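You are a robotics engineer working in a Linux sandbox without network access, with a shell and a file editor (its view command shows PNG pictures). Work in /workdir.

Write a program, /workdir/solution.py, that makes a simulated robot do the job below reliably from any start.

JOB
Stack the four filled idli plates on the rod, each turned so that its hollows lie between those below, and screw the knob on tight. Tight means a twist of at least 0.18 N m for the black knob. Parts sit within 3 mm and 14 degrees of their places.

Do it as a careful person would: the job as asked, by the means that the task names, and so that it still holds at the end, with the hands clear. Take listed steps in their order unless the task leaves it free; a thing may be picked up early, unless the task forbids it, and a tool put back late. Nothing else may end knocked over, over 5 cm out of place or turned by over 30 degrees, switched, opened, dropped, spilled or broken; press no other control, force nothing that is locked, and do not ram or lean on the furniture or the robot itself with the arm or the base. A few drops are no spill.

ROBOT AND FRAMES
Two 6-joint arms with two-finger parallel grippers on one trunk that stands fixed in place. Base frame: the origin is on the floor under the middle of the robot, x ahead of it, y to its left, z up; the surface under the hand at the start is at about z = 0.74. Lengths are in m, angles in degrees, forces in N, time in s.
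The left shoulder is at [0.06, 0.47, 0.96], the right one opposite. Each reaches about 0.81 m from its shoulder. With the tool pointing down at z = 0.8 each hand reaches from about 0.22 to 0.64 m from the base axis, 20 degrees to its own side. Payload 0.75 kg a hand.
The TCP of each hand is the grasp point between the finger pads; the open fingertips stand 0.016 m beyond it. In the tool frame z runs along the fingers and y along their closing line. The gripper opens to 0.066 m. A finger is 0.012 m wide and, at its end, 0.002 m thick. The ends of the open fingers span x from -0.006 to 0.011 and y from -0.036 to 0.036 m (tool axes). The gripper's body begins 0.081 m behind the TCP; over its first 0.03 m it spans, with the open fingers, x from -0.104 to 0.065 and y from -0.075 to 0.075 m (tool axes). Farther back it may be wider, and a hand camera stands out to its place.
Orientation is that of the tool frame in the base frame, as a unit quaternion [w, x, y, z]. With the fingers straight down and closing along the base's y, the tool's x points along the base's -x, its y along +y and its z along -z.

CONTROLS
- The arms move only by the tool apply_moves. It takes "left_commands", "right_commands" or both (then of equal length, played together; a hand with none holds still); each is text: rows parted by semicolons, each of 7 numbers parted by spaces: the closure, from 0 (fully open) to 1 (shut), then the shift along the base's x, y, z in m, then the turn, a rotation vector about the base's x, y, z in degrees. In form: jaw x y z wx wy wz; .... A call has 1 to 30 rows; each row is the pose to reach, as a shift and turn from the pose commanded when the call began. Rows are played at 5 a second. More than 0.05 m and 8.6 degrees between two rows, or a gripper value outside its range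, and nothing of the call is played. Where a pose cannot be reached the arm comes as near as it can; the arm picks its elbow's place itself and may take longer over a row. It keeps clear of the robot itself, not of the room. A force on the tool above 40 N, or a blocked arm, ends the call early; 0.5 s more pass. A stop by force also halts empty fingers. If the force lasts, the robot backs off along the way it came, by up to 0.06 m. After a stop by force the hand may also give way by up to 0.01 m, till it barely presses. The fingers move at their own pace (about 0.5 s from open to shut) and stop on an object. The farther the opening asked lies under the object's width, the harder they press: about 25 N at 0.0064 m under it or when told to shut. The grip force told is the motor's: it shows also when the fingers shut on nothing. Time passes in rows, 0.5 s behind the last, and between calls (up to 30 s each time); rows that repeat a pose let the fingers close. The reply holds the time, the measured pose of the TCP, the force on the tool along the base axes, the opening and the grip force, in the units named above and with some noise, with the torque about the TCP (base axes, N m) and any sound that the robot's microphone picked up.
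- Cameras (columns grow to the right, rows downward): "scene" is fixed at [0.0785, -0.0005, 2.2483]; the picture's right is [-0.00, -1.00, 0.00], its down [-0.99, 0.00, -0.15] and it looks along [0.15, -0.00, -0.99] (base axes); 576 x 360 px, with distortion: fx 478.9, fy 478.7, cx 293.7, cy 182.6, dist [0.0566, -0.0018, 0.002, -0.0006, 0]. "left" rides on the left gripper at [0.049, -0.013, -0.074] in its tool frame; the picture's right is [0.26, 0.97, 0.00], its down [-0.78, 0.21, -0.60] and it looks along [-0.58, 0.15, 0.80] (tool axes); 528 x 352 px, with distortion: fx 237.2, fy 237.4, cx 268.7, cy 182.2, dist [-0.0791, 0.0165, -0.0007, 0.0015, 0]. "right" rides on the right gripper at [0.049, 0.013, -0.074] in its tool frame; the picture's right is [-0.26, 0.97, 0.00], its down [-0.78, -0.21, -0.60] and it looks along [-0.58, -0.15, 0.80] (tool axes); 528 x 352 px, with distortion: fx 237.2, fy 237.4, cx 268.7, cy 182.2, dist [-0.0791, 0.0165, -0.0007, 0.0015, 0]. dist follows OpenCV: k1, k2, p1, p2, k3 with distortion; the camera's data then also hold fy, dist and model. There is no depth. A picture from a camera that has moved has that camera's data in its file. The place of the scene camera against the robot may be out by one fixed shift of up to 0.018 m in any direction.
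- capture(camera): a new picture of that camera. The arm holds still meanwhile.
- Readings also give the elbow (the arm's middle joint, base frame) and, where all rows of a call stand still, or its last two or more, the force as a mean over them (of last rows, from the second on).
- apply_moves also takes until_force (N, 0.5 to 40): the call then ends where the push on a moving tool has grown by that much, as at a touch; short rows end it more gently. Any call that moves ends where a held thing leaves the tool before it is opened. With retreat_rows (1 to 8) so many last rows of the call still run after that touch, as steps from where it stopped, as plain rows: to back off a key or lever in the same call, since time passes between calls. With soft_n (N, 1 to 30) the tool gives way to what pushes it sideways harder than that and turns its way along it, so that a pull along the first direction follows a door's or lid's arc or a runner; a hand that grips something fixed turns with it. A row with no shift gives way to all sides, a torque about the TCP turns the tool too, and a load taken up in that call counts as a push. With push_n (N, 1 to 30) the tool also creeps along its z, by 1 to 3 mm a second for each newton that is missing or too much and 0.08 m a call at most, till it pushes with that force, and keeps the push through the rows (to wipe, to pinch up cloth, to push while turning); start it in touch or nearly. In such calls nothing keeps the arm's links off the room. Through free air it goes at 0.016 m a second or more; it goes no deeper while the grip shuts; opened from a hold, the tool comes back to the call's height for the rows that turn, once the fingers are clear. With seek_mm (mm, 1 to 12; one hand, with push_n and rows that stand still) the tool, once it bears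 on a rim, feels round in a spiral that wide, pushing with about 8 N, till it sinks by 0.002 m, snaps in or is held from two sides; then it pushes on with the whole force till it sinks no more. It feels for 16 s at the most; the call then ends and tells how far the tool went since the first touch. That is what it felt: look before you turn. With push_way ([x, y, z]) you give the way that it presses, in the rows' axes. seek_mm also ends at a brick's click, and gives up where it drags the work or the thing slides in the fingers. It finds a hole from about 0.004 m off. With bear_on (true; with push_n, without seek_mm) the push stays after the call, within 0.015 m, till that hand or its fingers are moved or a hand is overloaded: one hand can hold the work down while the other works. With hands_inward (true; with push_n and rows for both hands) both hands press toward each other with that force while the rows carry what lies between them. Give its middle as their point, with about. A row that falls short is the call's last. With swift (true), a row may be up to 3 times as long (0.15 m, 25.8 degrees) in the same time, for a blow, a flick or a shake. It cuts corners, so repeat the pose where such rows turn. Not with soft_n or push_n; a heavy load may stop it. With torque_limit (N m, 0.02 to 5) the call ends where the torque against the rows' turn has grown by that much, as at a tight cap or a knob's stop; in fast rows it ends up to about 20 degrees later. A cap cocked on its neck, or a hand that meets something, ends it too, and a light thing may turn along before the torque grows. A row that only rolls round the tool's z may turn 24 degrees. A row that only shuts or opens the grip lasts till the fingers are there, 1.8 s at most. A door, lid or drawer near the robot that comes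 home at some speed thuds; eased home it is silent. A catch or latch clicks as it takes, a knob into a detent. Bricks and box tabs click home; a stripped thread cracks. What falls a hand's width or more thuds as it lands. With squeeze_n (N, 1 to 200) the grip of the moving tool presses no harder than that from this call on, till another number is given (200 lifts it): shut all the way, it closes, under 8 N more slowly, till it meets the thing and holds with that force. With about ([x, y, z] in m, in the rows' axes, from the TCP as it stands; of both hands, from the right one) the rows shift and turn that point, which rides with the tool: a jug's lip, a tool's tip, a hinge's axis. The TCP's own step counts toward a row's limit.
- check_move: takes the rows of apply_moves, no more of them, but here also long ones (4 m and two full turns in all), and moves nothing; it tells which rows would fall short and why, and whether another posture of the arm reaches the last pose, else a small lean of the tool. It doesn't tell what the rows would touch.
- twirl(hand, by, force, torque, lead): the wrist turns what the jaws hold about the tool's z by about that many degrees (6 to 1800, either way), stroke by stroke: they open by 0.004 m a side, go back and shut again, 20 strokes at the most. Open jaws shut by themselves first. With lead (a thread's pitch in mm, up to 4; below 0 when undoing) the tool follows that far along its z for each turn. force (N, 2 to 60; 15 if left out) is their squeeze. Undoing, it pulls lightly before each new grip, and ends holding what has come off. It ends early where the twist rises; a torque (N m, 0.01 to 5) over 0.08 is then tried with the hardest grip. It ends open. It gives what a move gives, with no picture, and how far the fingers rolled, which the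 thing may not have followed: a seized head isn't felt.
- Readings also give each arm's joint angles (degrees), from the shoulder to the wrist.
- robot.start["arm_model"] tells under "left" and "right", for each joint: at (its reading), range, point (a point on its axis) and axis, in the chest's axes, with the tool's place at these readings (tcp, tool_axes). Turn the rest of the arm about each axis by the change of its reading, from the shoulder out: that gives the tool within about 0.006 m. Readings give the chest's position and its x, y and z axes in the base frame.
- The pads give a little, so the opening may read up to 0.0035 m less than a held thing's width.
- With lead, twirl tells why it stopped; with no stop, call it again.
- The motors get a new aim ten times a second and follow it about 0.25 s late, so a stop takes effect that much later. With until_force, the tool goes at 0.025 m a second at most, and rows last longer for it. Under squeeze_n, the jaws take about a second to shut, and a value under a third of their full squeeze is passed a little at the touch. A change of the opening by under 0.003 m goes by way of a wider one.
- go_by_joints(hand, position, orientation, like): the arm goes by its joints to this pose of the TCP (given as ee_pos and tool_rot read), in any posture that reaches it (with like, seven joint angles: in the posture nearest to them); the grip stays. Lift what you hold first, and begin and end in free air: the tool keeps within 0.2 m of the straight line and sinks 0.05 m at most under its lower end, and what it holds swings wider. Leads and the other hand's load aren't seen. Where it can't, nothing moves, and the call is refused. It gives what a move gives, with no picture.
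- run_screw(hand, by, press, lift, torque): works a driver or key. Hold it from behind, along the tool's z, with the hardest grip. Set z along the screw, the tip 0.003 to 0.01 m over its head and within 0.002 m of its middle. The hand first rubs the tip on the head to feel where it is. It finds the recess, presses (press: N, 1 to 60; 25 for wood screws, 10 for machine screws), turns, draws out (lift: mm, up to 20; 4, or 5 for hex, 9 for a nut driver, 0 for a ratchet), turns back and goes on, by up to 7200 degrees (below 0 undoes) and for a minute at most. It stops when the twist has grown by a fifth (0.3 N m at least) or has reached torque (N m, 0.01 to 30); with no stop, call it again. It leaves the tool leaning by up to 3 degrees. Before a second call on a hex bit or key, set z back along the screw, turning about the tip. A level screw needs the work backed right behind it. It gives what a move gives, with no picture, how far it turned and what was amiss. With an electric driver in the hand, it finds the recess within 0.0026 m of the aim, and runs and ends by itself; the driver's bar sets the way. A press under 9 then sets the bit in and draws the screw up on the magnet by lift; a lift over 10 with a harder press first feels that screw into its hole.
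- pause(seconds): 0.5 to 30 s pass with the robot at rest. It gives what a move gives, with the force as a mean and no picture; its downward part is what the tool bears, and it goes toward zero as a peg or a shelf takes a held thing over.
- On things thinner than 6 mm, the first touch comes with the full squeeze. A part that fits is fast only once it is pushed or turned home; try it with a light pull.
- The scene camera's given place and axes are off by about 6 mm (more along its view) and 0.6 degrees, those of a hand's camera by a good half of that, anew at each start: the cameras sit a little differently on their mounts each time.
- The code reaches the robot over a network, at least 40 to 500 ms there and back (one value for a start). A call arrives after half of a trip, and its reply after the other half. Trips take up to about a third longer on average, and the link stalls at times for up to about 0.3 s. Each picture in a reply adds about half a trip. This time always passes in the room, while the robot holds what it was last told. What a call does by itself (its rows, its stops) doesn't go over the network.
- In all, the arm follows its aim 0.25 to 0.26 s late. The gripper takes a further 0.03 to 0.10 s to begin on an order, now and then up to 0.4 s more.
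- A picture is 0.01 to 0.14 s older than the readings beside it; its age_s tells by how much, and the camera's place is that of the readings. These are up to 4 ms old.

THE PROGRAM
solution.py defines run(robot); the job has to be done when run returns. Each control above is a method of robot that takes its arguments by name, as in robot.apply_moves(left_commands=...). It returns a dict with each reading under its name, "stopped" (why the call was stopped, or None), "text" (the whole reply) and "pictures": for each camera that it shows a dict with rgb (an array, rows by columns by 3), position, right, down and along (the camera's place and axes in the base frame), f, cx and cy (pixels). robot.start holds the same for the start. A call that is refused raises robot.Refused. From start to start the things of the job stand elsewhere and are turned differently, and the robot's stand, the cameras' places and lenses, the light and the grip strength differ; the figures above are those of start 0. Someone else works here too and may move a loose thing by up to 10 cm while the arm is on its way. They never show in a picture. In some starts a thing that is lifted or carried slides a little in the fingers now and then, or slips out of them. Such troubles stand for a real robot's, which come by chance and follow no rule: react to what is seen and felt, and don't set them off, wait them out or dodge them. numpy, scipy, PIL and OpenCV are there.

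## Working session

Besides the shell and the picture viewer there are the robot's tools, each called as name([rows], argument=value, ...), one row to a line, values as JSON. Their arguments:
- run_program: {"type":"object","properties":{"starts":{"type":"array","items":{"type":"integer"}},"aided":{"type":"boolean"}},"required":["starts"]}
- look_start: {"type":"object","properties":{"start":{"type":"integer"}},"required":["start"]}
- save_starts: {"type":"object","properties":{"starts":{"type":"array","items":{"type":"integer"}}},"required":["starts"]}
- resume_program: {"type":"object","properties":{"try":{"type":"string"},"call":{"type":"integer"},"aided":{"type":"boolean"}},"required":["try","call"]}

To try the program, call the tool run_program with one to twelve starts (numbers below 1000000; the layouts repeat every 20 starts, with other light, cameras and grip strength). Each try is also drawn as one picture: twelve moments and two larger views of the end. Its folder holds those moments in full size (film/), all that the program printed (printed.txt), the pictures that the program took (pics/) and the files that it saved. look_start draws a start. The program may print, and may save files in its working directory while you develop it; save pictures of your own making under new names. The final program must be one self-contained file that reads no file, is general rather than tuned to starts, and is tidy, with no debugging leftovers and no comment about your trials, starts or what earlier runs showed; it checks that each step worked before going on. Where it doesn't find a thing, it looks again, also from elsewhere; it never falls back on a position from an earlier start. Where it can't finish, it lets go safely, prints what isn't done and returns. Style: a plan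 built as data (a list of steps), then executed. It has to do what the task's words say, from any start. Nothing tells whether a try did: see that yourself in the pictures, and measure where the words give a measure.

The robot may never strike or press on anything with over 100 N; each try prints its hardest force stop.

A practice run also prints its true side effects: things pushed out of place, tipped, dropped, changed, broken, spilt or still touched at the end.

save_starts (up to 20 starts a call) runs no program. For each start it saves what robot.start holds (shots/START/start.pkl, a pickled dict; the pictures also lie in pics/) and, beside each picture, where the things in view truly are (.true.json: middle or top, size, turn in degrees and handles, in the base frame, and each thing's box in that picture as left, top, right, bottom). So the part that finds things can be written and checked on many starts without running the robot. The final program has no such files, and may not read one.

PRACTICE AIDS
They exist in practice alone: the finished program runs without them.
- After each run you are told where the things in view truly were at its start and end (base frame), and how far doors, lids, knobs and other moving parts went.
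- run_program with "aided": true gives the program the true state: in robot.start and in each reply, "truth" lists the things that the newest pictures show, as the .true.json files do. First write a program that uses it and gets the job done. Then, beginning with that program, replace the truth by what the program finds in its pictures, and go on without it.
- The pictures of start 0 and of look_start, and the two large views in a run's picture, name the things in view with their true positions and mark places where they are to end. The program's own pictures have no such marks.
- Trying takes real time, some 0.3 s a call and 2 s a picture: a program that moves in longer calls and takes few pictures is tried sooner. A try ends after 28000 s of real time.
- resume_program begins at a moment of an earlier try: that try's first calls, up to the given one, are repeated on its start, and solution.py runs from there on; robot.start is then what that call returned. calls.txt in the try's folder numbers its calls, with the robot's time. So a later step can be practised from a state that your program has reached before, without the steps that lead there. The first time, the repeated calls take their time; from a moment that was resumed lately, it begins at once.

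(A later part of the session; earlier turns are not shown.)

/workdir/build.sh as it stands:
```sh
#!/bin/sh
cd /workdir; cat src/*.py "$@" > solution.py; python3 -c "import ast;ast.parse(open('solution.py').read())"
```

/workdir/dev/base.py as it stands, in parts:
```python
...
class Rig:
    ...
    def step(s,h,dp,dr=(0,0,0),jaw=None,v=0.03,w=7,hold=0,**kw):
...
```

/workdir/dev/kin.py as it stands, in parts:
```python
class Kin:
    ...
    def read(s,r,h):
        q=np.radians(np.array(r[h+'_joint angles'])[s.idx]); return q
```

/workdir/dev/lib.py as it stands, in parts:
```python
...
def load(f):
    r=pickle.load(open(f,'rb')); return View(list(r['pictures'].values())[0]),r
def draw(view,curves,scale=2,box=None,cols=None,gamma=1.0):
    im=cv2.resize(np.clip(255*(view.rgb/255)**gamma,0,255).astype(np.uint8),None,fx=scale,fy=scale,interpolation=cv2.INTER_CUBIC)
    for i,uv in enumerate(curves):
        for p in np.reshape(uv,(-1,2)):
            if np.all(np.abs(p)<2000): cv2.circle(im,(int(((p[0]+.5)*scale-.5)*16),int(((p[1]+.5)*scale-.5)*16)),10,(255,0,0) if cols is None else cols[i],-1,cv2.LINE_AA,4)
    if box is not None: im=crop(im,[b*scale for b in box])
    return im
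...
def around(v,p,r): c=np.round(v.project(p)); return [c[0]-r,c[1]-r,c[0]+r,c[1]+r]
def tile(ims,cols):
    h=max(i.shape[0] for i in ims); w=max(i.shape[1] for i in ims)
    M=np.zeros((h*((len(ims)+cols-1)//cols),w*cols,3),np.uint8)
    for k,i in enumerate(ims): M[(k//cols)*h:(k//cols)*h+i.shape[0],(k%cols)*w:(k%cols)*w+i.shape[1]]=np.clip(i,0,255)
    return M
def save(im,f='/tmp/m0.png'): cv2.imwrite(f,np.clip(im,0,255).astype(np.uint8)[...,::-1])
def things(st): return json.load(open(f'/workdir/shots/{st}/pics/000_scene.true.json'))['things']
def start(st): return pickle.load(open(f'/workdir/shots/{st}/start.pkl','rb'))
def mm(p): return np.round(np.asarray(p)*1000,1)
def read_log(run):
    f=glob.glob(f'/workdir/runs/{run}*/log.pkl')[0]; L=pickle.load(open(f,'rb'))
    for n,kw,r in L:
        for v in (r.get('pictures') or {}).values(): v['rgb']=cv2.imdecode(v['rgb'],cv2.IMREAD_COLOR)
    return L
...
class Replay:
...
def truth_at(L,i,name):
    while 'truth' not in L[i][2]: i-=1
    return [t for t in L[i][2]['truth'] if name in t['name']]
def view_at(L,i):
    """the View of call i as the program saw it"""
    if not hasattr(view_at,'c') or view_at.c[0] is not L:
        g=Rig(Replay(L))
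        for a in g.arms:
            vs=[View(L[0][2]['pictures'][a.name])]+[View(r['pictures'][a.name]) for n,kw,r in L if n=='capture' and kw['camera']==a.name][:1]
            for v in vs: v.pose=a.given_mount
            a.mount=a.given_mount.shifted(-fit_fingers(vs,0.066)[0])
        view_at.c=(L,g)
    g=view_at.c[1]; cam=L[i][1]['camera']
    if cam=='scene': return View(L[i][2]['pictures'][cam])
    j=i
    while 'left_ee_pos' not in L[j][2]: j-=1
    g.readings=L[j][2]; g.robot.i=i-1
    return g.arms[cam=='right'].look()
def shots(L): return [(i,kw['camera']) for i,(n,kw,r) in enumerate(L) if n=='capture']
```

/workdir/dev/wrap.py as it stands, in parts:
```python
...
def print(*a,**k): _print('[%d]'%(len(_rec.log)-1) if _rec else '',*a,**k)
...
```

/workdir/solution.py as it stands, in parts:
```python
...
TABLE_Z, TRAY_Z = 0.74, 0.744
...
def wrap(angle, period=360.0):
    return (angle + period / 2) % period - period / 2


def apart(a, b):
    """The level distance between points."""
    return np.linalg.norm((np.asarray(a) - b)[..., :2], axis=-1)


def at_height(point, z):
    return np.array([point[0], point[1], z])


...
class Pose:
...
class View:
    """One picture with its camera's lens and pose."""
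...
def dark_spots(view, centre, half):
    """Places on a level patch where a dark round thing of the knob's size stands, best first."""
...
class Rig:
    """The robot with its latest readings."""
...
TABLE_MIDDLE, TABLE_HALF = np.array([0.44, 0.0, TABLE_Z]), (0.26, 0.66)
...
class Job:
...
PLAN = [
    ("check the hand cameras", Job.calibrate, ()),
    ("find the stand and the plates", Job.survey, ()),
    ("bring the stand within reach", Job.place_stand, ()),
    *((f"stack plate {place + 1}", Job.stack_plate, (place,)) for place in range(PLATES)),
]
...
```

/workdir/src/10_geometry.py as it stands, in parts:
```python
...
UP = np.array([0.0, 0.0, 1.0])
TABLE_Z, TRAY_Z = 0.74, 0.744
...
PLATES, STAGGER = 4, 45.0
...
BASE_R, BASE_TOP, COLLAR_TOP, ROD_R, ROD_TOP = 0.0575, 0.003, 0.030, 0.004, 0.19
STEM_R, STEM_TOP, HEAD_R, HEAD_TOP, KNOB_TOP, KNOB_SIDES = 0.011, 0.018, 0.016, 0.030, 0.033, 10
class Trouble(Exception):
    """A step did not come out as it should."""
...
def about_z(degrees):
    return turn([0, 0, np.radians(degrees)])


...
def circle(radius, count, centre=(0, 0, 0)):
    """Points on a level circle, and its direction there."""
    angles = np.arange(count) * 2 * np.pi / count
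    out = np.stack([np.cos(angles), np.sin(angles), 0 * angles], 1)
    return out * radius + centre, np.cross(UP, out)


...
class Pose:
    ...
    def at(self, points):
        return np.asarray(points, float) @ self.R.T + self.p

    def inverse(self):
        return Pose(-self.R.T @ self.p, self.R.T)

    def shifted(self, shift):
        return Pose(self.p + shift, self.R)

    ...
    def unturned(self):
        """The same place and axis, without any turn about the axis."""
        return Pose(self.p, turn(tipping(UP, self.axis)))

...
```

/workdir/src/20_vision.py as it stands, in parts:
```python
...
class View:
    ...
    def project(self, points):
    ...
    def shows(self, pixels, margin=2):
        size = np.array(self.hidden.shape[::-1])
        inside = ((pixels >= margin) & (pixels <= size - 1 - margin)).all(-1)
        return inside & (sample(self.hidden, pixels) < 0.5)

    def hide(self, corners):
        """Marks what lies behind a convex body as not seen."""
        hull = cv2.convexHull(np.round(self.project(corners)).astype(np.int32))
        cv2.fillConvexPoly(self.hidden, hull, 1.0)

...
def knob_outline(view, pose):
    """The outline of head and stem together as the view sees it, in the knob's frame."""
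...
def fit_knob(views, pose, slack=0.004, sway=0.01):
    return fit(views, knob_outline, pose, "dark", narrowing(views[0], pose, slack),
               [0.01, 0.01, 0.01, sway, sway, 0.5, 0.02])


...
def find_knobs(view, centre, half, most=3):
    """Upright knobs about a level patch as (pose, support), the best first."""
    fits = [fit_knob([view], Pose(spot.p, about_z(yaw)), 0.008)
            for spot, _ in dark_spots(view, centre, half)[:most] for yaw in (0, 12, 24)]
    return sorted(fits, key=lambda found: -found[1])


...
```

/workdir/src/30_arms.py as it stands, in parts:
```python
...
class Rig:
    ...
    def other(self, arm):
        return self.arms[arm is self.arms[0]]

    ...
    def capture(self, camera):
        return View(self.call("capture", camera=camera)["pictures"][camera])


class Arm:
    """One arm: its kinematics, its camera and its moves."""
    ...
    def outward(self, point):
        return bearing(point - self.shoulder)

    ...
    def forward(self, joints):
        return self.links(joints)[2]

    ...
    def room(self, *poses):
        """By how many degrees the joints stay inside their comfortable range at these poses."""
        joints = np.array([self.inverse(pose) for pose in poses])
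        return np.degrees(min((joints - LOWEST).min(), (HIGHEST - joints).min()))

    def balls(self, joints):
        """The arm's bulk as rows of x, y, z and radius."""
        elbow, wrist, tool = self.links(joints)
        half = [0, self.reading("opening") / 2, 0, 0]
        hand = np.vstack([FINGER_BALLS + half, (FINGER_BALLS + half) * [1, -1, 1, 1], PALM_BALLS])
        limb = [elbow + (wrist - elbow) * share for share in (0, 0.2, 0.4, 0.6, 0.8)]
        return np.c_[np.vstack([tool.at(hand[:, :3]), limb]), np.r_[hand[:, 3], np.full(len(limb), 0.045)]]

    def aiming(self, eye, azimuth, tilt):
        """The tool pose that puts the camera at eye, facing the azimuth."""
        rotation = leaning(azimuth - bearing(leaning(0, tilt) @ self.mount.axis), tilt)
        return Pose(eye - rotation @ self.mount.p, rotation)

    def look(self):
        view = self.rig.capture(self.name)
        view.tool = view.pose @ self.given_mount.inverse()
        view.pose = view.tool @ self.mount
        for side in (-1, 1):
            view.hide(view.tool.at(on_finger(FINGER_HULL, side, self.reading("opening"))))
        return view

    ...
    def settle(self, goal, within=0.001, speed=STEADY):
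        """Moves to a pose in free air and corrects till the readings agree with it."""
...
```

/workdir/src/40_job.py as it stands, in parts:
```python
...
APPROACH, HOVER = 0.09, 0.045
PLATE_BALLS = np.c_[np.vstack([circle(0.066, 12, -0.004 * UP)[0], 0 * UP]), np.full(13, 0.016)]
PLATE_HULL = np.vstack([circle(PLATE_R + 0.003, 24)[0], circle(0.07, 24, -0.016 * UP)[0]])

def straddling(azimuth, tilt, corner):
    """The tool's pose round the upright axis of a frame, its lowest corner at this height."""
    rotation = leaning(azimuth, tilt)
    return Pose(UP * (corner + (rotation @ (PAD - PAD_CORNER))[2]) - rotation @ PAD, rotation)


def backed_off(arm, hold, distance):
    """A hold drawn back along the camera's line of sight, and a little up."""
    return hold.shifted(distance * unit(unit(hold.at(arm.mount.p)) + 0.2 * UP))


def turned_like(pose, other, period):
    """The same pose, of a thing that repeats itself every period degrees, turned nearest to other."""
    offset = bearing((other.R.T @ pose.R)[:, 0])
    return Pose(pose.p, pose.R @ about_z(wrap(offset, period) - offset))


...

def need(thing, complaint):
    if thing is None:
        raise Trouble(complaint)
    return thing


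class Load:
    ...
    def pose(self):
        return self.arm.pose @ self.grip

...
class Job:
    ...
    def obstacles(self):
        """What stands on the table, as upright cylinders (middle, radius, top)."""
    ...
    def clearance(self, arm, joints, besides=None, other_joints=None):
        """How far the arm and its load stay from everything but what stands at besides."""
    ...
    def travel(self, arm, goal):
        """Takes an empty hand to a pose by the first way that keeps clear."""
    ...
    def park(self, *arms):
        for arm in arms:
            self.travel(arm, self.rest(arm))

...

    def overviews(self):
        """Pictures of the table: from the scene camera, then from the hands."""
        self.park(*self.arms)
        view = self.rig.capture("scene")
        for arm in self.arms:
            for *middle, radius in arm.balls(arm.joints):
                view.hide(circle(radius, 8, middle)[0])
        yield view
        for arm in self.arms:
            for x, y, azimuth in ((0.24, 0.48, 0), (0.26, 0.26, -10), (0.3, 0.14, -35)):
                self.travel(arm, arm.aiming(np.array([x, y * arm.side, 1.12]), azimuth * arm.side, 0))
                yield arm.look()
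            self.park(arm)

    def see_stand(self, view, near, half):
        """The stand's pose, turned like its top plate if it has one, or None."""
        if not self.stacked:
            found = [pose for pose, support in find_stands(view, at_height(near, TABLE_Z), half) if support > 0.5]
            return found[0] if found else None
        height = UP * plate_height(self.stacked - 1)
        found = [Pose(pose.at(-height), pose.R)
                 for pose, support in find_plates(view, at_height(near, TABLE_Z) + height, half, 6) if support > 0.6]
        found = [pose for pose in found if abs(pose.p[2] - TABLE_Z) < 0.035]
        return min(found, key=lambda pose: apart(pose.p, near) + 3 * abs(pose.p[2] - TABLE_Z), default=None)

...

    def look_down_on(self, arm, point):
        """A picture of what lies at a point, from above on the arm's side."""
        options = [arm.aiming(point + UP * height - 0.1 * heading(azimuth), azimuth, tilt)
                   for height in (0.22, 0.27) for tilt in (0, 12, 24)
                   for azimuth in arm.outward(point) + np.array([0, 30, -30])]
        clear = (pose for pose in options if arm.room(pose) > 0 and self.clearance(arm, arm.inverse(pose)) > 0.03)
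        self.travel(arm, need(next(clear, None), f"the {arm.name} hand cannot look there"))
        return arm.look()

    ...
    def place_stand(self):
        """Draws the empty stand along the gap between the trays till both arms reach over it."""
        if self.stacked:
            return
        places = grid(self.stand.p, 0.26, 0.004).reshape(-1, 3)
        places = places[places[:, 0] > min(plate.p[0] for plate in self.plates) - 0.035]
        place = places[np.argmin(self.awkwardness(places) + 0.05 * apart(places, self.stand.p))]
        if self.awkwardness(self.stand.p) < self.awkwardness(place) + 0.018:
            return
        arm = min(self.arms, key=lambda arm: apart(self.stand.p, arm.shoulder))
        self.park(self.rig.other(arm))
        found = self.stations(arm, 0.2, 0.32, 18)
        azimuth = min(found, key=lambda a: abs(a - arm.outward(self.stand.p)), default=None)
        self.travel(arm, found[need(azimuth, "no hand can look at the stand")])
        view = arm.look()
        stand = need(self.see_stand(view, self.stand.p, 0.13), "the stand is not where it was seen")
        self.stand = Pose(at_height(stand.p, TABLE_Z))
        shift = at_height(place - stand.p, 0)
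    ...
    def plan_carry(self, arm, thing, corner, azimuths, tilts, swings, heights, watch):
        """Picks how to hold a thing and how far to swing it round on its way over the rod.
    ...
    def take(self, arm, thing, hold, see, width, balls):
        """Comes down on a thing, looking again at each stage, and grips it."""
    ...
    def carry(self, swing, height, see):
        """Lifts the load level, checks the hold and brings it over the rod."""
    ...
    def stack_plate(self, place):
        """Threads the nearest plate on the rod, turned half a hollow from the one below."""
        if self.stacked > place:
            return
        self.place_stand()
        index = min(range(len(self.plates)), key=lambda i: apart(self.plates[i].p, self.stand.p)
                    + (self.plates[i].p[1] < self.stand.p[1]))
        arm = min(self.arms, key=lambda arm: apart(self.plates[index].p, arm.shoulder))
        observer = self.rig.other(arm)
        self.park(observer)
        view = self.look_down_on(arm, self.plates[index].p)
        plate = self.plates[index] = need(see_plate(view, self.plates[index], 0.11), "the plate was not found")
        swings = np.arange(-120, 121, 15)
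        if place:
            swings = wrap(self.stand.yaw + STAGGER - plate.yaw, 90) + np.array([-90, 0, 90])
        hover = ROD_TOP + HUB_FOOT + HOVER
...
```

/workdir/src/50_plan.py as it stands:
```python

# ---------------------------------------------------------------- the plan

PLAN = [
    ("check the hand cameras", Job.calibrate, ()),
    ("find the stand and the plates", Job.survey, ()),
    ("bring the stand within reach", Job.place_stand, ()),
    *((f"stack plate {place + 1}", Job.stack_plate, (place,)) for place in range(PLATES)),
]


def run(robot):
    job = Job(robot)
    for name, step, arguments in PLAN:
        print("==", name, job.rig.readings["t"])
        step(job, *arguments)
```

```bash
cd /workdir && cat > /tmp/a.py <<'E'
exec(open('/workdir/dev/lib.py').read())
import io,contextlib
out=[]
_settle=Arm.settle; _follow=Arm.follow
def follow(self,path,speed):
    j0=self.joints; s0=self.slack.copy()
    _follow(self,path,speed)
    if self.rig.robot.i in RANGE:
        d=np.degrees
        out.append(f"{self.rig.robot.i} {self.name[0]} want {d(path[-1]-j0)} got {d(self.joints-j0)} slack0 {d(s0)} err mm {mm(self.pose.p-self.forward(path[-1]).p)}")
Arm.follow=follow
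RANGE=range(209,260)
L=read_log('011_start9')
with contextlib.redirect_stdout(io.StringIO()):
  try: run(Replay(L,260))
  except EndOfLog as e: out.append(str(e))
print('\n'.join(out))
E
python3 /tmp/a.py
```

```text
209 r want [ 1.76  4.75 -3.03  1.49 -1.84 -0.15] got [ 1.83  4.77 -2.94  1.47 -2.15 -0.4 ] slack0 [-0.06  0.7  -0.35  0.02  0.2  -0.13] err mm [ 0.1  0.  -0.5]
211 r want [ 0.68  2.01 -1.34  0.55 -0.58  0.23] got [ 0.57  2.14 -1.6   0.17 -0.42  0.67] slack0 [-0.01  0.68 -0.35  0.2   0.12  0.04] err mm [ 1.1 -0.7 -0.2]
212 r want [ 0.11 -0.12  0.26  0.38 -0.16 -0.44] got [ 0.31  0.11  0.04  0.75 -0.55 -0.53] slack0 [ 0.06  0.58 -0.09  0.2  -0.2  -0.2 ] err mm [ 1.4  2.1 -0.6]
213 r want [-0.2  -0.23  0.22 -0.37  0.4   0.09] got [-0.01  0.03 -0.1  -0.55  0.34  0.33] slack0 [-0.06 -0.14  0.35 -0.17  0.2  -0.11] err mm [ 0.7  1.5 -0.9]
214 r want [-0.19 -0.27  0.31  0.18  0.06 -0.25] got [-0.06 -0.03  0.12  0.22  0.   -0.1 ] slack0 [-0.06 -0.7   0.35 -0.02  0.2  -0.05] err mm [ 0.3  1.2 -1. ]
215 r want [-0.13 -0.24  0.2  -0.05  0.06 -0.15] got [-0.12 -0.02  0.1  -0.04  0.05  0.  ] slack0 [-0.06 -0.7   0.35  0.15  0.2  -0.2 ] err mm [ 0.   0.1 -1.3]
216 r want [-0.01 -0.22  0.1  -0.01  0.01 -0.16] got [-0.13 -0.11  0.32  0.65  0.02 -0.97] slack0 [-0.06 -0.7   0.35 -0.03  0.2  -0.2 ] err mm [-1.2 -0.4 -1.3]
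217 r want [ 0.13 -0.1  -0.22 -0.66 -0.01  0.81] got [ 0.   -0.04  0.01 -0.92  0.03  0.79] slack0 [ 0.06 -0.7   0.13 -0.2   0.19  0.2 ] err mm [-1.5 -1.9 -1.7]
218 r want [ 0.12 -0.06 -0.24  0.27 -0.03  0.02] got [ 0.05 -0.06 -0.04  0.34 -0.1   0.18] slack0 [ 0.06 -0.7  -0.35  0.07  0.14  0.2 ] err mm [-0.8 -0.9 -0.8]
222 r want [ 0.   -5.46 -0.64 -5.06  5.03  6.14] got [-0.03 -4.82 -0.49 -4.93  5.03  5.94] slack0 [ 0.06 -0.7  -0.35  0.13  0.09  0.04] err mm [-2.3 -0.9 -5.5]
223 r want [  1.27 -17.61 -15.75 -14.53  28.39  19.9 ] got [  1.3  -16.22 -17.57 -14.98  28.96  20.3 ] slack0 [ 0.06 -0.7  -0.35 -0.2   0.2   0.2 ] err mm [ 6.6  1.8 -0.7]
224 r want [-0.03 -1.4   1.83  0.45 -0.57 -0.39] got [-0.01 -1.17  0.37  0.21  0.03 -0.18] slack0 [ 0.03 -0.7   0.35  0.2  -0.2  -0.19] err mm [3.9 1.3 6.3]
225 r want [-0.03 -0.23  1.46  0.24 -0.61 -0.21] got [-0.05 -0.69  2.01  0.59 -1.27 -0.53] slack0 [-0.06 -0.7   0.35  0.2  -0.2  -0.2 ] err mm [-0.6  0.3  1. ]
227 r want [ 32.08   9.08 -12.56 -23.17  -3.35  67.19] got [ 33.04   8.66 -12.26 -25.34  -2.33  68.55] slack0 [-0.03 -0.24 -0.2  -0.15  0.2   0.11] err mm [-3.9 -2.7  1.2]
228 r want [-0.96  0.42 -0.3   2.17 -1.02 -1.36] got [-0.65  0.44 -0.27  1.89 -0.63 -0.82] slack0 [-0.06  0.7  -0.35  0.2  -0.2  -0.2 ] err mm [-2.2 -0.  -0.8]
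230 l want [ -0.95  34.69 -32.43  15.89 -22.69 -41.26] got [ -1.27  35.17 -32.25  16.55 -22.6  -41.56] slack0 [ 0.06 -0.2   0.35 -0.2  -0.2  -0.2 ] err mm [-0.6 -0.2 -4.7]
232 l want [ 38.36  12.11 -18.52 -43.89  18.8  114.91] got [ 38.71  13.16 -19.22 -44.87  19.63 114.89] slack0 [ 0.06  0.22 -0.35 -0.2  -0.2   0.1 ] err mm [ 0.8 -0.9 -4. ]
234 r want [-1.12 -0.09  3.45  1.36 -2.91  7.47] got [-1.03  0.05  3.7   1.06 -2.87  7.59] slack0 [-0.06  0.68 -0.35  0.2  -0.2  -0.2 ] err mm [-0.6 -0.9 -2.8]
235 r want [-0.1  -0.13 -0.25  0.3  -0.05 -0.12] got [-0.31 -0.01  0.07  0.57 -0.11 -0.4 ] slack0 [-0.06  0.2   0.1   0.2  -0.2   0.08] err mm [ 0.2 -1.5 -3.1]
236 r want [ 0.21 -0.12 -0.32 -0.28  0.06  0.28] got [ 0.   -0.02 -0.08 -0.16 -0.08  0.06] slack0 [ 0.06 -0.45 -0.35 -0.08 -0.14  0.08] err mm [ 0.9 -1.3 -2.3]
237 r want [ 0.21 -0.1  -0.24 -0.12  0.14  0.22] got [ 0.12 -0.   -0.43 -0.22  0.26  0.28] slack0 [ 0.06 -0.7  -0.35 -0.2   0.2   0.2 ] err mm [ 1.2 -0.3  0.2]
238 r want [ 0.09 -0.1   0.19  0.1  -0.12 -0.07] got [ 0.2  -0.07  0.04  0.09 -0.2  -0.08] slack0 [ 0.06 -0.7  -0.16 -0.1   0.08  0.13] err mm [-0.2  1.3  0.8]
239 r want [-0.11 -0.02  0.14  0.01  0.08  0.02] got [ 0.05  0.1  -0.14 -0.17  0.45  0.13] slack0 [-0.05 -0.7   0.35  0.2  -0.12 -0.12] err mm [-0.6  0.6  0.3]
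240 r want [-0.16 -0.12  0.29  0.17 -0.37 -0.11] got [-0.03 -0.14  0.24  0.37 -0.23 -0.05] slack0 [-0.06 -0.7   0.35  0.2  -0.17 -0.17] err mm [-1.5  0.8  0.2]
241 r want [-0.13  0.02  0.05 -0.2  -0.14 -0.07] got [-0.25 -0.01  0.12 -0.24 -0.18 -0.3 ] slack0 [-0.06 -0.68  0.35 -0.   -0.2  -0.2 ] err mm [ 0.9 -0.9 -0.2]
243 r want [ 0.2   0.77  3.1  -0.07 -4.01  0.82] got [ 0.09  0.29  2.9  -0.34 -3.56  0.94] slack0 [ 0.06 -0.59  0.28 -0.16 -0.16  0.04] err mm [ 1.1 -1.6  5. ]
244 r want [ 0.12  0.48  0.2   0.27 -0.44 -0.12] got [ 0.04  0.19  0.65  0.48 -1.06 -0.25] slack0 [ 0.06  0.7   0.35  0.07 -0.2   0.08] err mm [-0.1 -0.1  0.4]
246 r want [-0.03  0.3  -0.5  -0.51  0.67  0.34] got [ 0.02  0.42  0.15 -0.5   0.32  0.53] slack0 [ 0.06  0.7  -0.11 -0.02  0.2  -0.07] err mm [-1.5 -1.1 -4.7]
247 r want [-0.05 -0.12 -0.65 -0.02  0.35 -0.18] got [ 0.02 -0.01 -0.59 -0.05  0.41 -0.47] slack0 [-0.06  0.58 -0.35 -0.2   0.2   0.02] err mm [-0.7 -0.  -1.4]
248 r want [-0.07 -0.11 -0.06  0.03 -0.06  0.29] got [-0.04  0.01 -0.52 -0.08  0.1   0.3 ] slack0 [-0.06  0.01 -0.35 -0.17  0.14  0.09] err mm [1.  1.3 1.7]
249 r want [-0.03 -0.12  0.46  0.11 -0.15 -0.02] got [ 0.05  0.05 -0.01 -0.08 -0.04  0.31] slack0 [-0.06 -0.53  0.11  0.06 -0.2   0.18] err mm [0.9 1.6 1.4]
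250 r want [-0.08 -0.17  0.47  0.19 -0.12 -0.33] got [-0.07 -0.04  0.64  0.28 -0.33 -0.24] slack0 [-0.06 -0.7   0.35  0.2  -0.2  -0.2 ] err mm [-0.4  0.2 -2. ]
251 r want [-0.01 -0.13 -0.17 -0.1   0.21 -0.09] got [-0.13 -0.06  0.07  0.04  0.14 -0.15] slack0 [-0.06 -0.7   0.18  0.1   0.01 -0.2 ] err mm [ 0.  -1.1 -2.1]
252 r want [ 0.12 -0.07 -0.24 -0.13  0.07  0.06] got [-0.06  0.07 -0.31 -0.16  0.22 -0.01] slack0 [ 0.06 -0.7  -0.35 -0.2   0.2  -0.14] err mm [ 1.2 -1.1 -1. ]
253 r want [ 0.18 -0.14  0.07  0.02 -0.14  0.07] got [ 0.21 -0.05 -0.03  0.02  0.03  0.2 ] slack0 [ 0.06 -0.7  -0.28 -0.18  0.06  0.18] err mm [-0.3  0.1 -0.4]
255 r want [-0.02  0.56  1.55  0.07 -2.17 -0.  ] got [ 0.06  0.11  1.2   0.34 -2.09  0.22] slack0 [ 0.03 -0.7   0.07 -0.09 -0.2   0.07] err mm [-0.4  1.9  6. ]
257 r want [-0.01  0.8   1.08 -0.61 -1.29  0.09] got [-0.15  0.49  1.74 -0.62 -1.86  0.31] slack0 [-0.06  0.7   0.35 -0.1  -0.2  -0.17] err mm [ 0.2 -1.7 -0.7]
259 r want [ 0.2   1.96  2.22 -0.4  -3.92  0.53] got [ 0.09  1.91  2.66 -0.56 -4.31  0.83] slack0 [ 0.06  0.7  -0.31 -0.19  0.2  -0.06] err mm [ 0.4 -1.5 -1.7]
call 261: wanted apply_moves
```

```bash
cd /workdir && cat > dev/wrap.py <<'E'

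# ---- development wrapper: records every reply for replay, prints the truth
import pickle as _pickle, traceback as _tb, io as _io, base64 as _b64
np.set_printoptions(suppress=True,linewidth=200)
_STATE=None; _FROM=None
class _Rec:
    def __init__(s,robot):
        s._r=robot; s.start=robot.start; s.Refused=robot.Refused; s.log=[]; s.truth=None
        s._keep('start',{},robot.start)
    def _keep(s,name,kw,r):
        r=dict(r)
        if r.get('pictures'):
            r['pictures']={k:{**v,'rgb':cv2.imencode('.png',np.asarray(v['rgb']))[1]} for k,v in r['pictures'].items()}
        if 'truth' in r: s.truth=r['truth']
        s.log.append((name,kw,r))
    def __getattr__(s,name):
        def f(**kw):
            r=getattr(s._r,name)(**kw); s._keep(name,kw,r)
            if r.get('stopped'): print('  stopped:',r['stopped'])
            return r
        return f
def _flat(o):
    if isinstance(o,Pose): return ('Pose',o.p,o.R)
    if isinstance(o,list): return [_flat(x) for x in o]
    return o
def _unflat(o):
    if isinstance(o,tuple) and len(o)==3 and isinstance(o[0],str) and o[0]=='Pose': return Pose(o[1],o[2])
    if isinstance(o,list): return [_unflat(x) for x in o]
    return o
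def _dump(job):
    return dict(job={k:_flat(v) for k,v in vars(job).items() if k not in('rig','arms','load')},
        arms=[{k:_flat(v) for k,v in vars(a).items() if k!='rig'} for a in job.arms],
        readings={k:v for k,v in job.rig.readings.items() if k not in('pictures','arm_model')})
def _restore(job,robot,st):
    rig=Rig.__new__(Rig); rig.robot=robot; rig.readings=st['readings']; rig.arms=[]
    for d in st['arms']:
        a=Arm.__new__(Arm); a.rig=rig; vars(a).update({k:_unflat(v) for k,v in d.items()}); rig.arms.append(a)
    _init=Rig.__init__; Rig.__init__=lambda s,r: vars(s).update(vars(rig))
    _job_init(job,robot); Rig.__init__=_init
    job.rig=rig
    vars(job).update({k:_unflat(v) for k,v in st['job'].items()})
def _true(name):
    return [(t['centre'],t['yaw'],t['tilt']) for t in (_rec.truth or []) if name in t['name']]
_run=run; _print=print; _rec=None; _job_init=Job.__init__; _states={}; _jobs=[]
def print(*a,**k): _print('[%d]'%(len(_rec.log)-1) if _rec else '',*a,**k)
def run(robot):
    global _rec
    _rec=_Rec(robot)
    def init(job,robot):
        _restore(job,robot,_pickle.loads(_b64.b64decode(_STATE))) if _STATE else _job_init(job,robot)
        _jobs.append(job)
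    Job.__init__=init
    def hook(name,step):
        def f(job,*a):
            print('==',name,job.rig.readings['t'])
            _states.setdefault(name,(len(_rec.log)-1,_dump(job)))
            return step(job,*a)
        return f
    if _FROM: del PLAN[:[p[0] for p in PLAN].index(_FROM)]
    PLAN[:]=[(n,hook(n,s),*a) for n,s,*a in PLAN]
    try: _run(_rec)
    except Exception: _print(_tb.format_exc())
    if _jobs: _states['end']=(len(_rec.log)-1,_dump(_jobs[0]))
    _pickle.dump(_rec.log,open('log.pkl','wb')); _pickle.dump(_states,open('states.pkl','wb'))
E
cat > dev/resume.py <<'E'
"""usage: resume.py RUN STATE_NAME [FIRST_STEP] [extra files] : builds a solution.py that starts from that state"""
import sys,glob,pickle,base64,os
d=glob.glob(f'/workdir/runs/{sys.argv[1]}*')[0]
S=pickle.load(open(d+'/states.pkl','rb'))
n,st=S[sys.argv[2]]
first=sys.argv[3] if len(sys.argv)>3 else sys.argv[2]
os.system('/workdir/build.sh '+' '.join(sys.argv[4:])+' dev/wrap.py')
open('/workdir/solution.py','a').write(f'\n_STATE={base64.b64encode(pickle.dumps(st))!r}\n_FROM={first!r}\n')
print(os.path.basename(d),'call',n,'(plus offset if that run was resumed)')
E
cat > /tmp/a.py <<'E'
exec(open('/workdir/dev/lib.py').read())
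import io,contextlib
_p=print
exec(open('/workdir/dev/wrap.py').read())
for r in ('011_start4','011_start9'):
    L=read_log(r); job=Job(Replay(L))
    with contextlib.redirect_stdout(io.StringIO()):
        for n,s,a in PLAN: s(job,*a)
    pickle.dump({'end':(job.rig.robot.i,_dump(job))},open(f'/workdir/runs/{r}/states.pkl','wb')); _p(job.rig.robot.i,job.stand.p,job.stacked)
    for i,c in shots(L):
        if c=='scene': _p(i,[(mm(p.p),round(s,2)) for p,s in dark_spots(view_at(L,i),at_height(TABLE_MIDDLE,TRAY_Z),TABLE_HALF)[:4]],truth_at(L,i,'knob')[0]['centre'])
for st in range(20):
    v=View(start(st)['pictures']['scene']); k=[t for t in things(st) if 'knob' in t['name']]
    if not k: _p(st,'hidden'); continue
    sp=dark_spots(v,at_height(TABLE_MIDDLE,TRAY_Z),TABLE_HALF)
    rk=[i for i,(p,s) in enumerate(sp) if apart(p.p,k[0]['centre'])<0.04]
    _p(st,rk[:1],[round(s,2) for p,s in sp[:5]])
E
python3 /tmp/a.py
```

```text
282 [0.38 0.05 0.74] 4
9 [(array([592., 592., 744.]), np.float64(0.54)), (array([ 216., -154.,  744.]), np.float64(0.5)), (array([218.,  10., 744.]), np.float64(0.45)), (array([640., 580., 744.]), np.float64(0.44))] [0.326, -0.274, 0.76]
31 [(array([592., 592., 744.]), np.float64(0.54)), (array([ 216., -154.,  744.]), np.float64(0.5)), (array([218.,  10., 744.]), np.float64(0.45)), (array([640., 580., 744.]), np.float64(0.44))] [0.326, -0.274, 0.76]
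334 [ 0.37 -0.07  0.74] 4
9 [(array([ 368., -306.,  744.]), np.float64(0.62)), (array([ 232., -168.,  744.]), np.float64(0.45)), (array([388., 422., 744.]), np.float64(0.45)), (array([ 166., -596.,  744.]), np.float64(0.44))] [0.349, -0.324, 0.76]
32 [(array([ 368., -306.,  744.]), np.float64(0.62)), (array([388., 422., 744.]), np.float64(0.45)), (array([ 232., -168.,  744.]), np.float64(0.45)), (array([ 166., -596.,  744.]), np.float64(0.44))] [0.349, -0.324, 0.76]
0 [11] [np.float64(0.58), np.float64(0.57), np.float64(0.57), np.float64(0.53), np.float64(0.52)]
1 [6] [np.float64(0.7), np.float64(0.67), np.float64(0.66), np.float64(0.64), np.float64(0.6)]
2 [1] [np.float64(0.48), np.float64(0.47), np.float64(0.45), np.float64(0.45), np.float64(0.44)]
3 [0] [np.float64(0.56), np.float64(0.47), np.float64(0.46), np.float64(0.45), np.float64(0.45)]
4 [5] [np.float64(0.54), np.float64(0.46), np.float64(0.44), np.float64(0.44), np.float64(0.44)]
5 [43] [np.float64(0.63), np.float64(0.49), np.float64(0.48), np.float64(0.48), np.float64(0.48)]
6 [12] [np.float64(0.74), np.float64(0.7), np.float64(0.58), np.float64(0.58), np.float64(0.52)]
7 [0] [np.float64(0.59), np.float64(0.5), np.float64(0.5), np.float64(0.49), np.float64(0.49)]
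8 [1] [np.float64(0.68), np.float64(0.68), np.float64(0.54), np.float64(0.53), np.float64(0.5)]
9 [0] [np.float64(0.65), np.float64(0.51), np.float64(0.47), np.float64(0.45), np.float64(0.44)]
10 [14] [np.float64(0.84), np.float64(0.74), np.float64(0.6), np.float64(0.53), np.float64(0.51)]
11 [0] [np.float64(0.54), np.float64(0.49), np.float64(0.49), np.float64(0.49), np.float64(0.49)]
12 [0] [np.float64(0.52), np.float64(0.52), np.float64(0.5), np.float64(0.49), np.float64(0.49)]
13 [47] [np.float64(0.6), np.float64(0.52), np.float64(0.51), np.float64(0.51), np.float64(0.48)]
14 [0] [np.float64(0.61), np.float64(0.48), np.float64(0.47), np.float64(0.45), np.float64(0.44)]
15 [28] [np.float64(0.5), np.float64(0.46), np.float64(0.46), np.float64(0.46), np.float64(0.45)]
16 [1] [np.float64(0.69), np.float64(0.53), np.float64(0.53), np.float64(0.5), np.float64(0.46)]
17 [12] [np.float64(0.67), np.float64(0.57), np.float64(0.54), np.float64(0.51), np.float64(0.51)]
18 [10] [np.float64(0.69), np.float64(0.66), np.float64(0.58), np.float64(0.58), np.float64(0.58)]
19 [0] [np.float64(0.52), np.float64(0.5), np.float64(0.5), np.float64(0.48), np.float64(0.46)]
```

```bash
cd /workdir && cat > /tmp/a.py <<'E'
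exec(open('/workdir/dev/lib.py').read())
ims=[]
for st in range(20):
    v=View(start(st)['pictures']['scene']); k=[t for t in things(st) if 'knob' in t['name']][0]
    b=k['box']; c=[(b[0]+b[2])/2,(b[1]+b[3])/2]
    ims.append(draw(v,[],scale=4,box=[c[0]-19,c[1]-19,c[0]+19,c[1]+19]))
A=tile(ims,10)
ims=[]
for r in ('011_start4','011_start9','011_start0'):
    L=read_log(r)
    for i,c in shots(L):
        k=truth_at(L,i,'knob')
        if c=='scene' or not k: continue
        v=view_at(L,i); p=np.array(k[0]['centre']); p[2]=0.744
        d=np.linalg.norm(p-v.pose.p)
        if d>0.45 or not v.shows(v.project(p[None]+UP*0.02),15)[0] or (v.pose.p[2]-p[2])/d<0.5: continue
        f=find_knobs(v,at_height(v.pose.p+[0.1,0,0],0.744),0.2,8)
        good=[(q,s) for q,s in f if apart(q.p,p)<0.035]; bad=[(q,s) for q,s in f if apart(q.p,p)>=0.035]
        print(r,i,c,round(d,2),'good',[(mm(q.p-p),round(s,2)) for q,s in good[:1]],'bad',[round(s,2) for q,s in bad[:1]])
        q=good[0][0] if good else Pose(p)
        ims.append(draw(v,[v.project(q.at(knob_outline(v,q)[0]))],scale=3,box=around(v,q.p+UP*0.02,42)))
B=tile(ims[:18],6)
M=np.zeros((A.shape[0]+B.shape[0],max(A.shape[1],B.shape[1]),3),np.uint8); M[:A.shape[0],:A.shape[1]]=A; M[A.shape[0]:,:B.shape[1]]=B
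save(M)
E
python3 /tmp/a.py
```

```text
Traceback (most recent call last):
  File "/tmp/a.py", line 5, in <module>
    b=k['box']; c=[(b[0]+b[2])/2,(b[1]+b[3])/2]
      ~^^^^^^^
KeyError: 'box'
```

```bash
cd /workdir && sed -i "s/b=k\['box'\];/b=k.get('box',[0,0,0,0]);/" /tmp/a.py && python3 /tmp/a.py
```

```text
011_start4 217 right 0.28 good [(array([-6.7,  7.6,  1. ]), np.float64(0.94))] bad [np.float64(0.38)]
011_start9 275 right 0.27 good [(array([ 7.3, 12.6, -3.2]), np.float64(0.97))] bad [np.float64(0.44)]
011_start9 288 right 0.36 good [] bad [np.float64(0.29)]
```

View /tmp/m0.png

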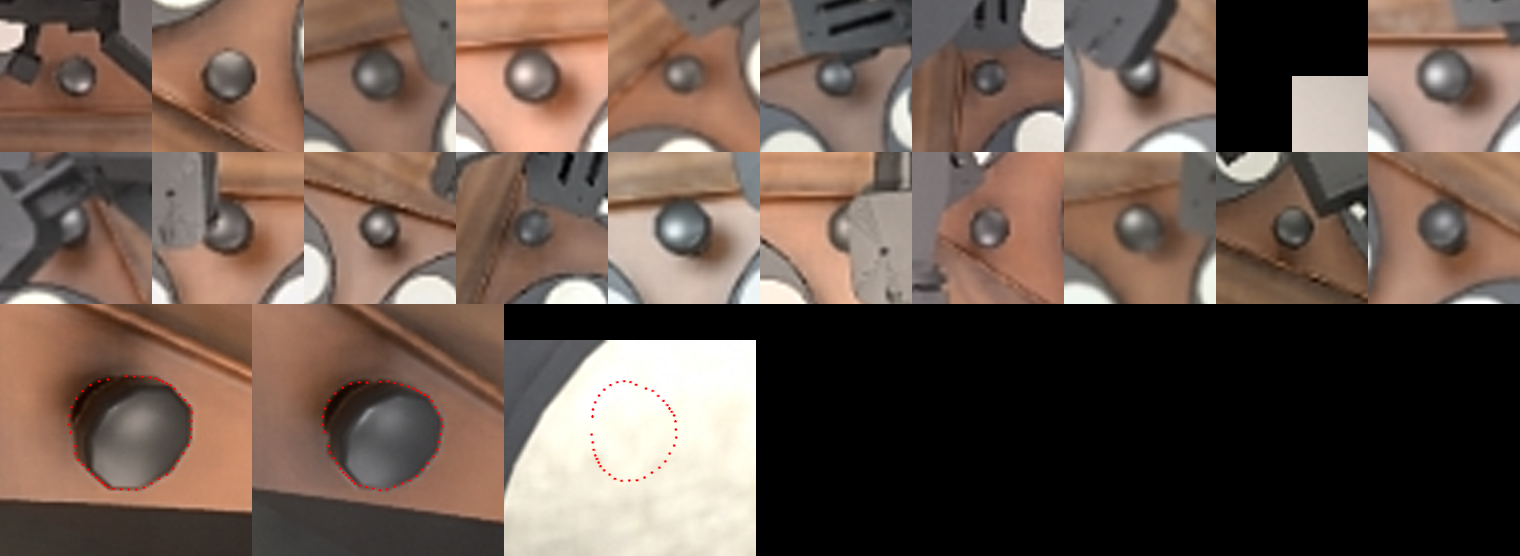

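```bash
cd /workdir && python3 - <<'E'
f='src/40_job.py'; s=open(f).read()
s=s.replace('''def need(thing, complaint):''','''def see_knob(view, guess, half=0.0):
    """The upright knob at the guess, or within half of it, or None."""
    found = [fit_knob([view], Pose(guess.p, guess.R @ about_z(yaw))) for yaw in (0, 12, -12)]
    if max(support for _, support in found) < 0.75:
        found += find_knobs(view, guess.p, max(half, 0.025))
    pose, support = max(found, key=lambda one: one[1])
    return turned_like(pose, guess, 360 / KNOB_SIDES) if support > 0.55 else None


def need(thing, complaint):''')
old=s[s.index("    def overviews(self):"):s.index("    def see_stand(")]
new='''    def overviews(self):
        """Pictures of the table: from the scene camera, then from the hands."""
        self.park(*self.arms)
        view = self.rig.capture("scene")
        for arm in self.arms:
            for *middle, radius in arm.balls(arm.joints):
                view.hide(circle(radius, 8, middle)[0])
        yield view
        yield from self.hand_overviews()

    def hand_overviews(self):
        for x, y, azimuth in ((0.23, 0.26, -10), (0.3, 0.14, -35), (0.2, 0.46, 0), (0.38, 0.36, -10)):
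            for arm in self.arms[::-1]:
                self.park(self.rig.other(arm))
                self.travel(arm, arm.aiming(np.array([x, y * arm.side, 1.1]), azimuth * arm.side, 0))
                yield arm.look()

'''
s=s.replace(old,new)
s=s.replace('''    def look_down_on(self, arm, point):''','''    def nearest_arm(self, point):
        return min(self.arms, key=lambda arm: apart(point, arm.shoulder))

    def find_knob(self):
        """Finds the loose knob, and confirms it from close by."""
        self.knob = None
        for view in self.hand_overviews():
            for knob, support in find_knobs(view, at_height(view.pose.p + [0.12, 0, 0], TRAY_Z), (0.16, 0.26), 8)[:3]:
                if support > 0.55 and all(apart(knob.p, middle) > radius for middle, radius, _ in self.obstacles()):
                    arm = self.nearest_arm(knob.p)
                    self.park(self.rig.other(arm))
                    self.knob = see_knob(self.look_down_on(arm, knob.p), knob, 0.03)
                    if self.knob is not None:
                        return
        raise Trouble("the knob was not found")

    def look_down_on(self, arm, point):''')
s=s.replace("arm = min(self.arms, key=lambda arm: apart(self.stand.p, arm.shoulder))","arm = self.nearest_arm(self.stand.p)")
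s=s.replace("arm = min(self.arms, key=lambda arm: apart(self.plates[index].p, arm.shoulder))","arm = self.nearest_arm(self.plates[index].p)")
s=s.replace('''PLATE_HULL =''','''KNOB_BALLS = np.array([[0, 0, 0.012, 0.012], [0, 0, 0.02, 0.016]])
PLATE_HULL =''')
s+='''
    # ------------------------------------------------------------ the knob

    def set_knob(self):
        """Sets the knob on the rod's end."""
        if self.knob is None:
            self.find_knob()
        arm = self.nearest_arm(self.knob.p)
        observer = self.rig.other(arm)
        self.park(observer)
        view = self.look_down_on(arm, self.knob.p)
        knob, self.knob = see_knob(view, self.knob, 0.11), None
        self.knob = need(knob, "the knob is not where it was seen")
        flats = arm.outward(knob.p) + wrap(knob.yaw - arm.outward(knob.p), 36) + 36 * np.arange(-2, 3)
        hover = ROD_TOP + 0.03
        hold, swing, stations = self.plan_carry(arm, knob, 0.014, flats, (25, 33, 41), np.arange(-120, 121, 15),
                                                (hover, ROD_TOP - 0.01), (0.17, ROD_TOP + 0.095, 25))
        self.take(arm, knob, hold, see_knob, 0.0303, KNOB_BALLS)
        self.knob = None
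        self.carry(swing, hover, see_knob)
        for station in stations:
            self.travel(observer, station)
            observer.look()
        arm.settle(arm.pose.shifted(-0.015 * UP))
        arm.look()
        observer.look()
        self.rig.capture("scene")
'''
open(f,'w').write(s)
f='src/50_plan.py'
open(f,'w').write('''

# ---------------------------------------------------------------- the plan

PLAN = [
    ("check the hand cameras", Job.calibrate, ()),
    ("find the stand and the plates", Job.survey, ()),
    ("find the knob", Job.find_knob, ()),
    ("bring the stand within reach", Job.place_stand, ()),
    *((f"stack plate {place + 1}", Job.stack_plate, (place,)) for place in range(PLATES)),
    ("set the knob on the rod", Job.set_knob, ()),
]


def run(robot):
    job = Job(robot)
    for name, step, arguments in PLAN:
        step(job, *arguments)
''')
E
python3 dev/resume.py 011_start4 end "set the knob on the rod"; tail -3 runs/011_start4/calls.txt
```

```text
011_start4 call 282 (plus offset if that run was resumed)
280 404.9 s apply_moves
281 406.8 s apply_moves
282 407.0 s capture
```

resume_program(try="011_start4", call=282, aided=true)

```text
start 4: the program ran to its end; ended at 415 s after 7 calls; force stops 0; side effects: none; picture: runs/012_start4/film.png
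truly, at the start (base frame, m): idli stand rod middle [0.519, 0.038, 0.835], turned -97.0 degrees; idli plate middle [0.368, 0.448, 0.762], turned 103.0 degrees; idli plate middle [0.379, 0.249, 0.762], turned 125.0 degrees; idli plate middle [0.393, -0.171, 0.762], turned 156.0 degrees; idli plate middle [0.403, -0.37, 0.762], turned 114.0 degrees; black knob middle [0.326, -0.274, 0.76], turned 93.0 degrees; long brown tray middle [0.398, -0.271, 0.746], turned -87.0 degrees; long green tray middle [0.374, 0.349, 0.746], turned -87.0 degrees
truly, at the end (base frame, m): idli stand rod middle [0.374, 0.059, 0.835], turned -97.0 degrees; idli plate middle [0.374, 0.059, 0.824], turned 87.0 degrees; idli plate middle [0.374, 0.059, 0.788], turned 138.0 degrees; idli plate middle [0.374, 0.059, 0.86], turned 133.0 degrees; idli plate middle [0.373, 0.059, 0.896], turned 87.0 degrees; black knob middle [0.326, -0.274, 0.76], turned 93.0 degrees; long brown tray middle [0.398, -0.271, 0.746], turned -87.0 degrees; long green tray middle [0.374, 0.348, 0.746], turned -87.0 degrees
[0] == set the knob on the rod 406.8
Traceback (most recent call last):
  File "solution.py", line 1219, in run
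    try: _run(_rec)
         ~~~~^^^^^^
  File "solution.py", line 1158, in run
    step(job, *arguments)
    ~~~~^^^^^^^^^^^^^^^^^
  File "solution.py", line 1215, in f
    return step(job,*a)
  File "solution.py", line 1129, in set_knob
    hold, swing, stations = self.plan_carry(arm, knob, 0.014, flats, (25, 33, 41), np.arange(-120, 121, 15),
                            ~~~~~~~~~~~~~~~^^^^^^^^^^^^^^^^^^^^^^^^^^^^^^^^^^^^^^^^^^^^^^^^^^^^^^^^^^^^^^^^^
  File "solution.py", line 961, in plan_carry
    raise Trouble(f"the {arm.name} arm finds no way to carry it to the rod")
<run_path>.Trouble: the right arm finds no way to carry it to the rod
```

```bash
cd /workdir && cat > /tmp/a.py <<'E'
exec(open('/workdir/dev/lib.py').read())
for r in ('011_start4','011_start9','012_start4'):
    L=read_log(r); last=None
    print(r)
    for i,(n,kw,q) in enumerate(L):
        if 'truth' not in q or 't' not in q: continue
        rod=[t for t in q['truth'] if 'rod' in t['name']]
        if not rod: continue
        on=sorted([(t['centre'][2],t['yaw']) for t in q['truth'] if 'plate' in t['name'] and apart(t['centre'],rod[0]['centre'])<0.003 and t['centre'][2]<0.9])
        cur=(rod[0]['yaw'],[y for z,y in on])
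        if cur!=last: print(i,q['t'],cur,end=' | ')
        last=cur
    print()
E
python3 /tmp/a.py
```

```text
011_start4
0 0.0 (-97.0, []) | 17 31.6 (-96.0, []) | 19 35.2 (-97.0, []) | 20 36.5 (-96.0, []) | 21 42.0 (-95.0, []) | 24 46.8 (-96.0, []) | 27 51.6 (-95.0, []) | 68 116.3 (-95.0, [138.0]) | 70 118.5 (-95.0, [139.0]) | 72 120.8 (-95.0, [138.0]) | 78 126.4 (-96.0, [138.0]) | 127 203.3 (-96.0, [138.0, 93.0]) | 129 205.6 (-95.0, [138.0, 94.0]) | 131 207.5 (-95.0, [138.0, 93.0]) | 133 208.9 (-96.0, [138.0, 93.0]) | 137 212.4 (-96.0, [137.0, 91.0]) | 138 214.7 (-96.0, [136.0, 89.0]) | 203 302.9 (-96.0, [137.0, 89.0, 134.0]) | 209 307.3 (-96.0, [136.0, 89.0, 133.0]) | 275 398.9 (-96.0, [136.0, 89.0, 133.0, 88.0]) | 280 404.9 (-96.0, [136.0, 89.0, 133.0, 87.0]) | 
011_start9
0 0.0 (-118.0, []) | 23 51.3 (-117.0, []) | 24 53.0 (-118.0, []) | 25 54.8 (-117.0, []) | 114 202.0 (-117.0, [-165.0]) | 116 205.0 (-117.0, [-166.0]) | 118 208.0 (-117.0, [-165.0]) | 126 217.9 (-117.0, [-166.0]) | 185 330.2 (-117.0, [-165.0]) | 187 333.2 (-117.0, [-165.0, -31.0]) | 189 336.2 (-117.0, [-165.0, -30.0]) | 261 454.2 (-117.0, [-165.0, -30.0, 105.0]) | 265 458.8 (-116.0, [-165.0, -30.0, 105.0]) | 267 460.9 (-116.0, [-165.0, -29.0, 105.0]) | 269 463.6 (-116.0, [-165.0, -30.0, 105.0]) | 270 466.4 (-116.0, [-165.0, -30.0, 102.0]) | 325 562.9 (-117.0, [-165.0, -30.0, 102.0]) | 327 565.1 (-117.0, [-165.0, -30.0, 102.0, 57.0]) | 332 573.0 (-117.0, [-165.0, -30.0, 102.0, 61.0]) | 
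012_start4
0 403.4 (-97.0, [138.0, 87.0, 133.0, 87.0]) | 
```

```bash
cd /workdir && cat >> dev/lib.py <<'E'
def job_from(run,state,L=None):
    g=dict(globals()); src=open('/workdir/dev/wrap.py').read()
    exec(src[:src.index('_run=run')],globals()); globals()['_job_init']=Job.__init__
    d=glob.glob(f'/workdir/runs/{run}*')[0]
    st=pickle.load(open(d+'/states.pkl','rb'))[state][1]
    job=Job.__new__(Job); _restore(job,Replay(L) if L else None,st); return job
def views(run):
    """all views of a run as the program saw them, by call number"""
    L=read_log(run); S=pickle.load(open(glob.glob(f'/workdir/runs/{run}*')[0]+'/states.pkl','rb'))
    job=job_from(run,'end',L); out={}; job.rig.readings=list(S.values())[0][1]['readings']
    for i,(n,kw,r) in enumerate(L):
        if 'left_ee_pos' in r: job.rig.readings=r
        if n=='capture':
            job.rig.robot.i=i-1; c=kw['camera']
            out[i]=View(r['pictures'][c]) if c=='scene' else job.arms[c=='right'].look()
            out[i].camera=c; out[i].readings=job.rig.readings
    return L,out,job
E
cat > /tmp/a.py <<'E'
exec(open('/workdir/dev/lib.py').read())
job=job_from('012','end'); arm=job.arms[1]; knob=job.knob; print(knob.p,knob.yaw,job.stand.p)
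obs=job.arms[0]
hover=ROD_TOP+0.03
for az in arm.outward(knob.p) + wrap(knob.yaw - arm.outward(knob.p), 36) + 36 * np.arange(-2, 3):
  for tilt in (15,25,33,41):
    hold=straddling(az,tilt,0.014)
    ps=[knob.unturned() @ backed_off(arm, hold, APPROACH), knob.unturned() @ hold,hold.shifted(at_height(knob.p, TABLE_Z + hover))]
    print(round(az-arm.outward(knob.p)),tilt,[round(arm.room(p)) for p in ps],round(job.clearance(arm,arm.inverse(ps[1]),knob.p),3))
for tilt in (15,25,33,41):
  for d in range(-60,61,15):
    az=arm.outward(job.stand.p)+d; hold=straddling(az,tilt,0.014)
    ps=[Pose(job.stand.p+UP*h)@hold for h in (hover,ROD_TOP-0.01)]
    if arm.room(*ps)>0: print(tilt,d,round(az),round(arm.room(*ps)),[[round(a) for a in job.stations(obs,D,ROD_TOP+H,T,ps)] for D,H,T in ((0.17,0.095,25),(0.2,0.11,27))])
E
python3 /tmp/a.py
```

```text
[ 0.32 -0.28  0.74] -0.015804880300145336 [0.38 0.05 0.74]
-72 15 [36, 20, 48] 0.014
-72 25 [40, 24, 48] 0.014
-72 33 [38, 30, 47] 0.015
-72 41 [29, 20, 44] 0.015
-36 15 [24, 8, 52] 0.014
-36 25 [20, 7, 45] 0.014
-36 33 [22, 13, 41] 0.015
-36 41 [22, 6, 39] 0.015
0 15 [16, 0, 48] 0.014
0 25 [1, -12, 36] 0.014
0 33 [-10, -12, 26] 0.015
0 41 [-7, -12, 16] 0.015
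36 15 [23, 7, 52] 0.014
36 25 [19, 7, 45] 0.014
36 33 [21, 13, 40] 0.014
36 41 [18, 6, 38] 0.015
72 15 [35, 20, 48] 0.014
72 25 [39, 24, 48] 0.014
72 33 [37, 29, 47] 0.015
72 41 [27, 20, 45] 0.015
25 -45 14 1 [[], []]
25 -30 29 11 [[], []]
25 -15 44 16 [[], []]
25 0 59 17 [[], []]
25 15 74 16 [[], []]
25 30 89 11 [[], []]
25 45 104 1 [[], []]
33 -45 14 14 [[], [-103, -93, -83]]
33 -30 29 23 [[], [-83, -73, -63]]
33 -15 44 29 [[], [-73, -63, -53]]
33 0 59 30 [[], [-53, -43, -33]]
33 15 74 29 [[], [-43, -33, -23]]
33 30 89 23 [[], [-23, -13, -3]]
33 45 104 14 [[], [-13, -3, 7]]
41 -60 -1 7 [[], [-113, -103, -93, -83]]
41 -45 14 23 [[], [-113, -103, -93, -83, -73]]
41 -30 29 33 [[], [-113, -103, -93, -83, -73, -63, -53]]
41 -15 44 23 [[], [-113, -103, -93, -83, -73, -63, -53, -43]]
41 0 59 18 [[], [-113, -103, -93, -83, -73, -63, -53, -43, -33, -23]]
41 15 74 23 [[], [-113, -103, -93, -83, -73, -63, -53, -43, -33, -23, -13]]
41 30 89 33 [[], [-113, -103, -93, -83, -73, -63, -53, -43, -33, -23, -13, -3, 7]]
41 45 104 23 [[], [-113, -103, -93, -83, -73, -63, -53, -43, -33, -23, -13, -3, 7]]
41 60 119 7 [[], [-113, -103, -93, -83, -73, -63, -53, -43, -33, -23, -13, -3, 7]]
```

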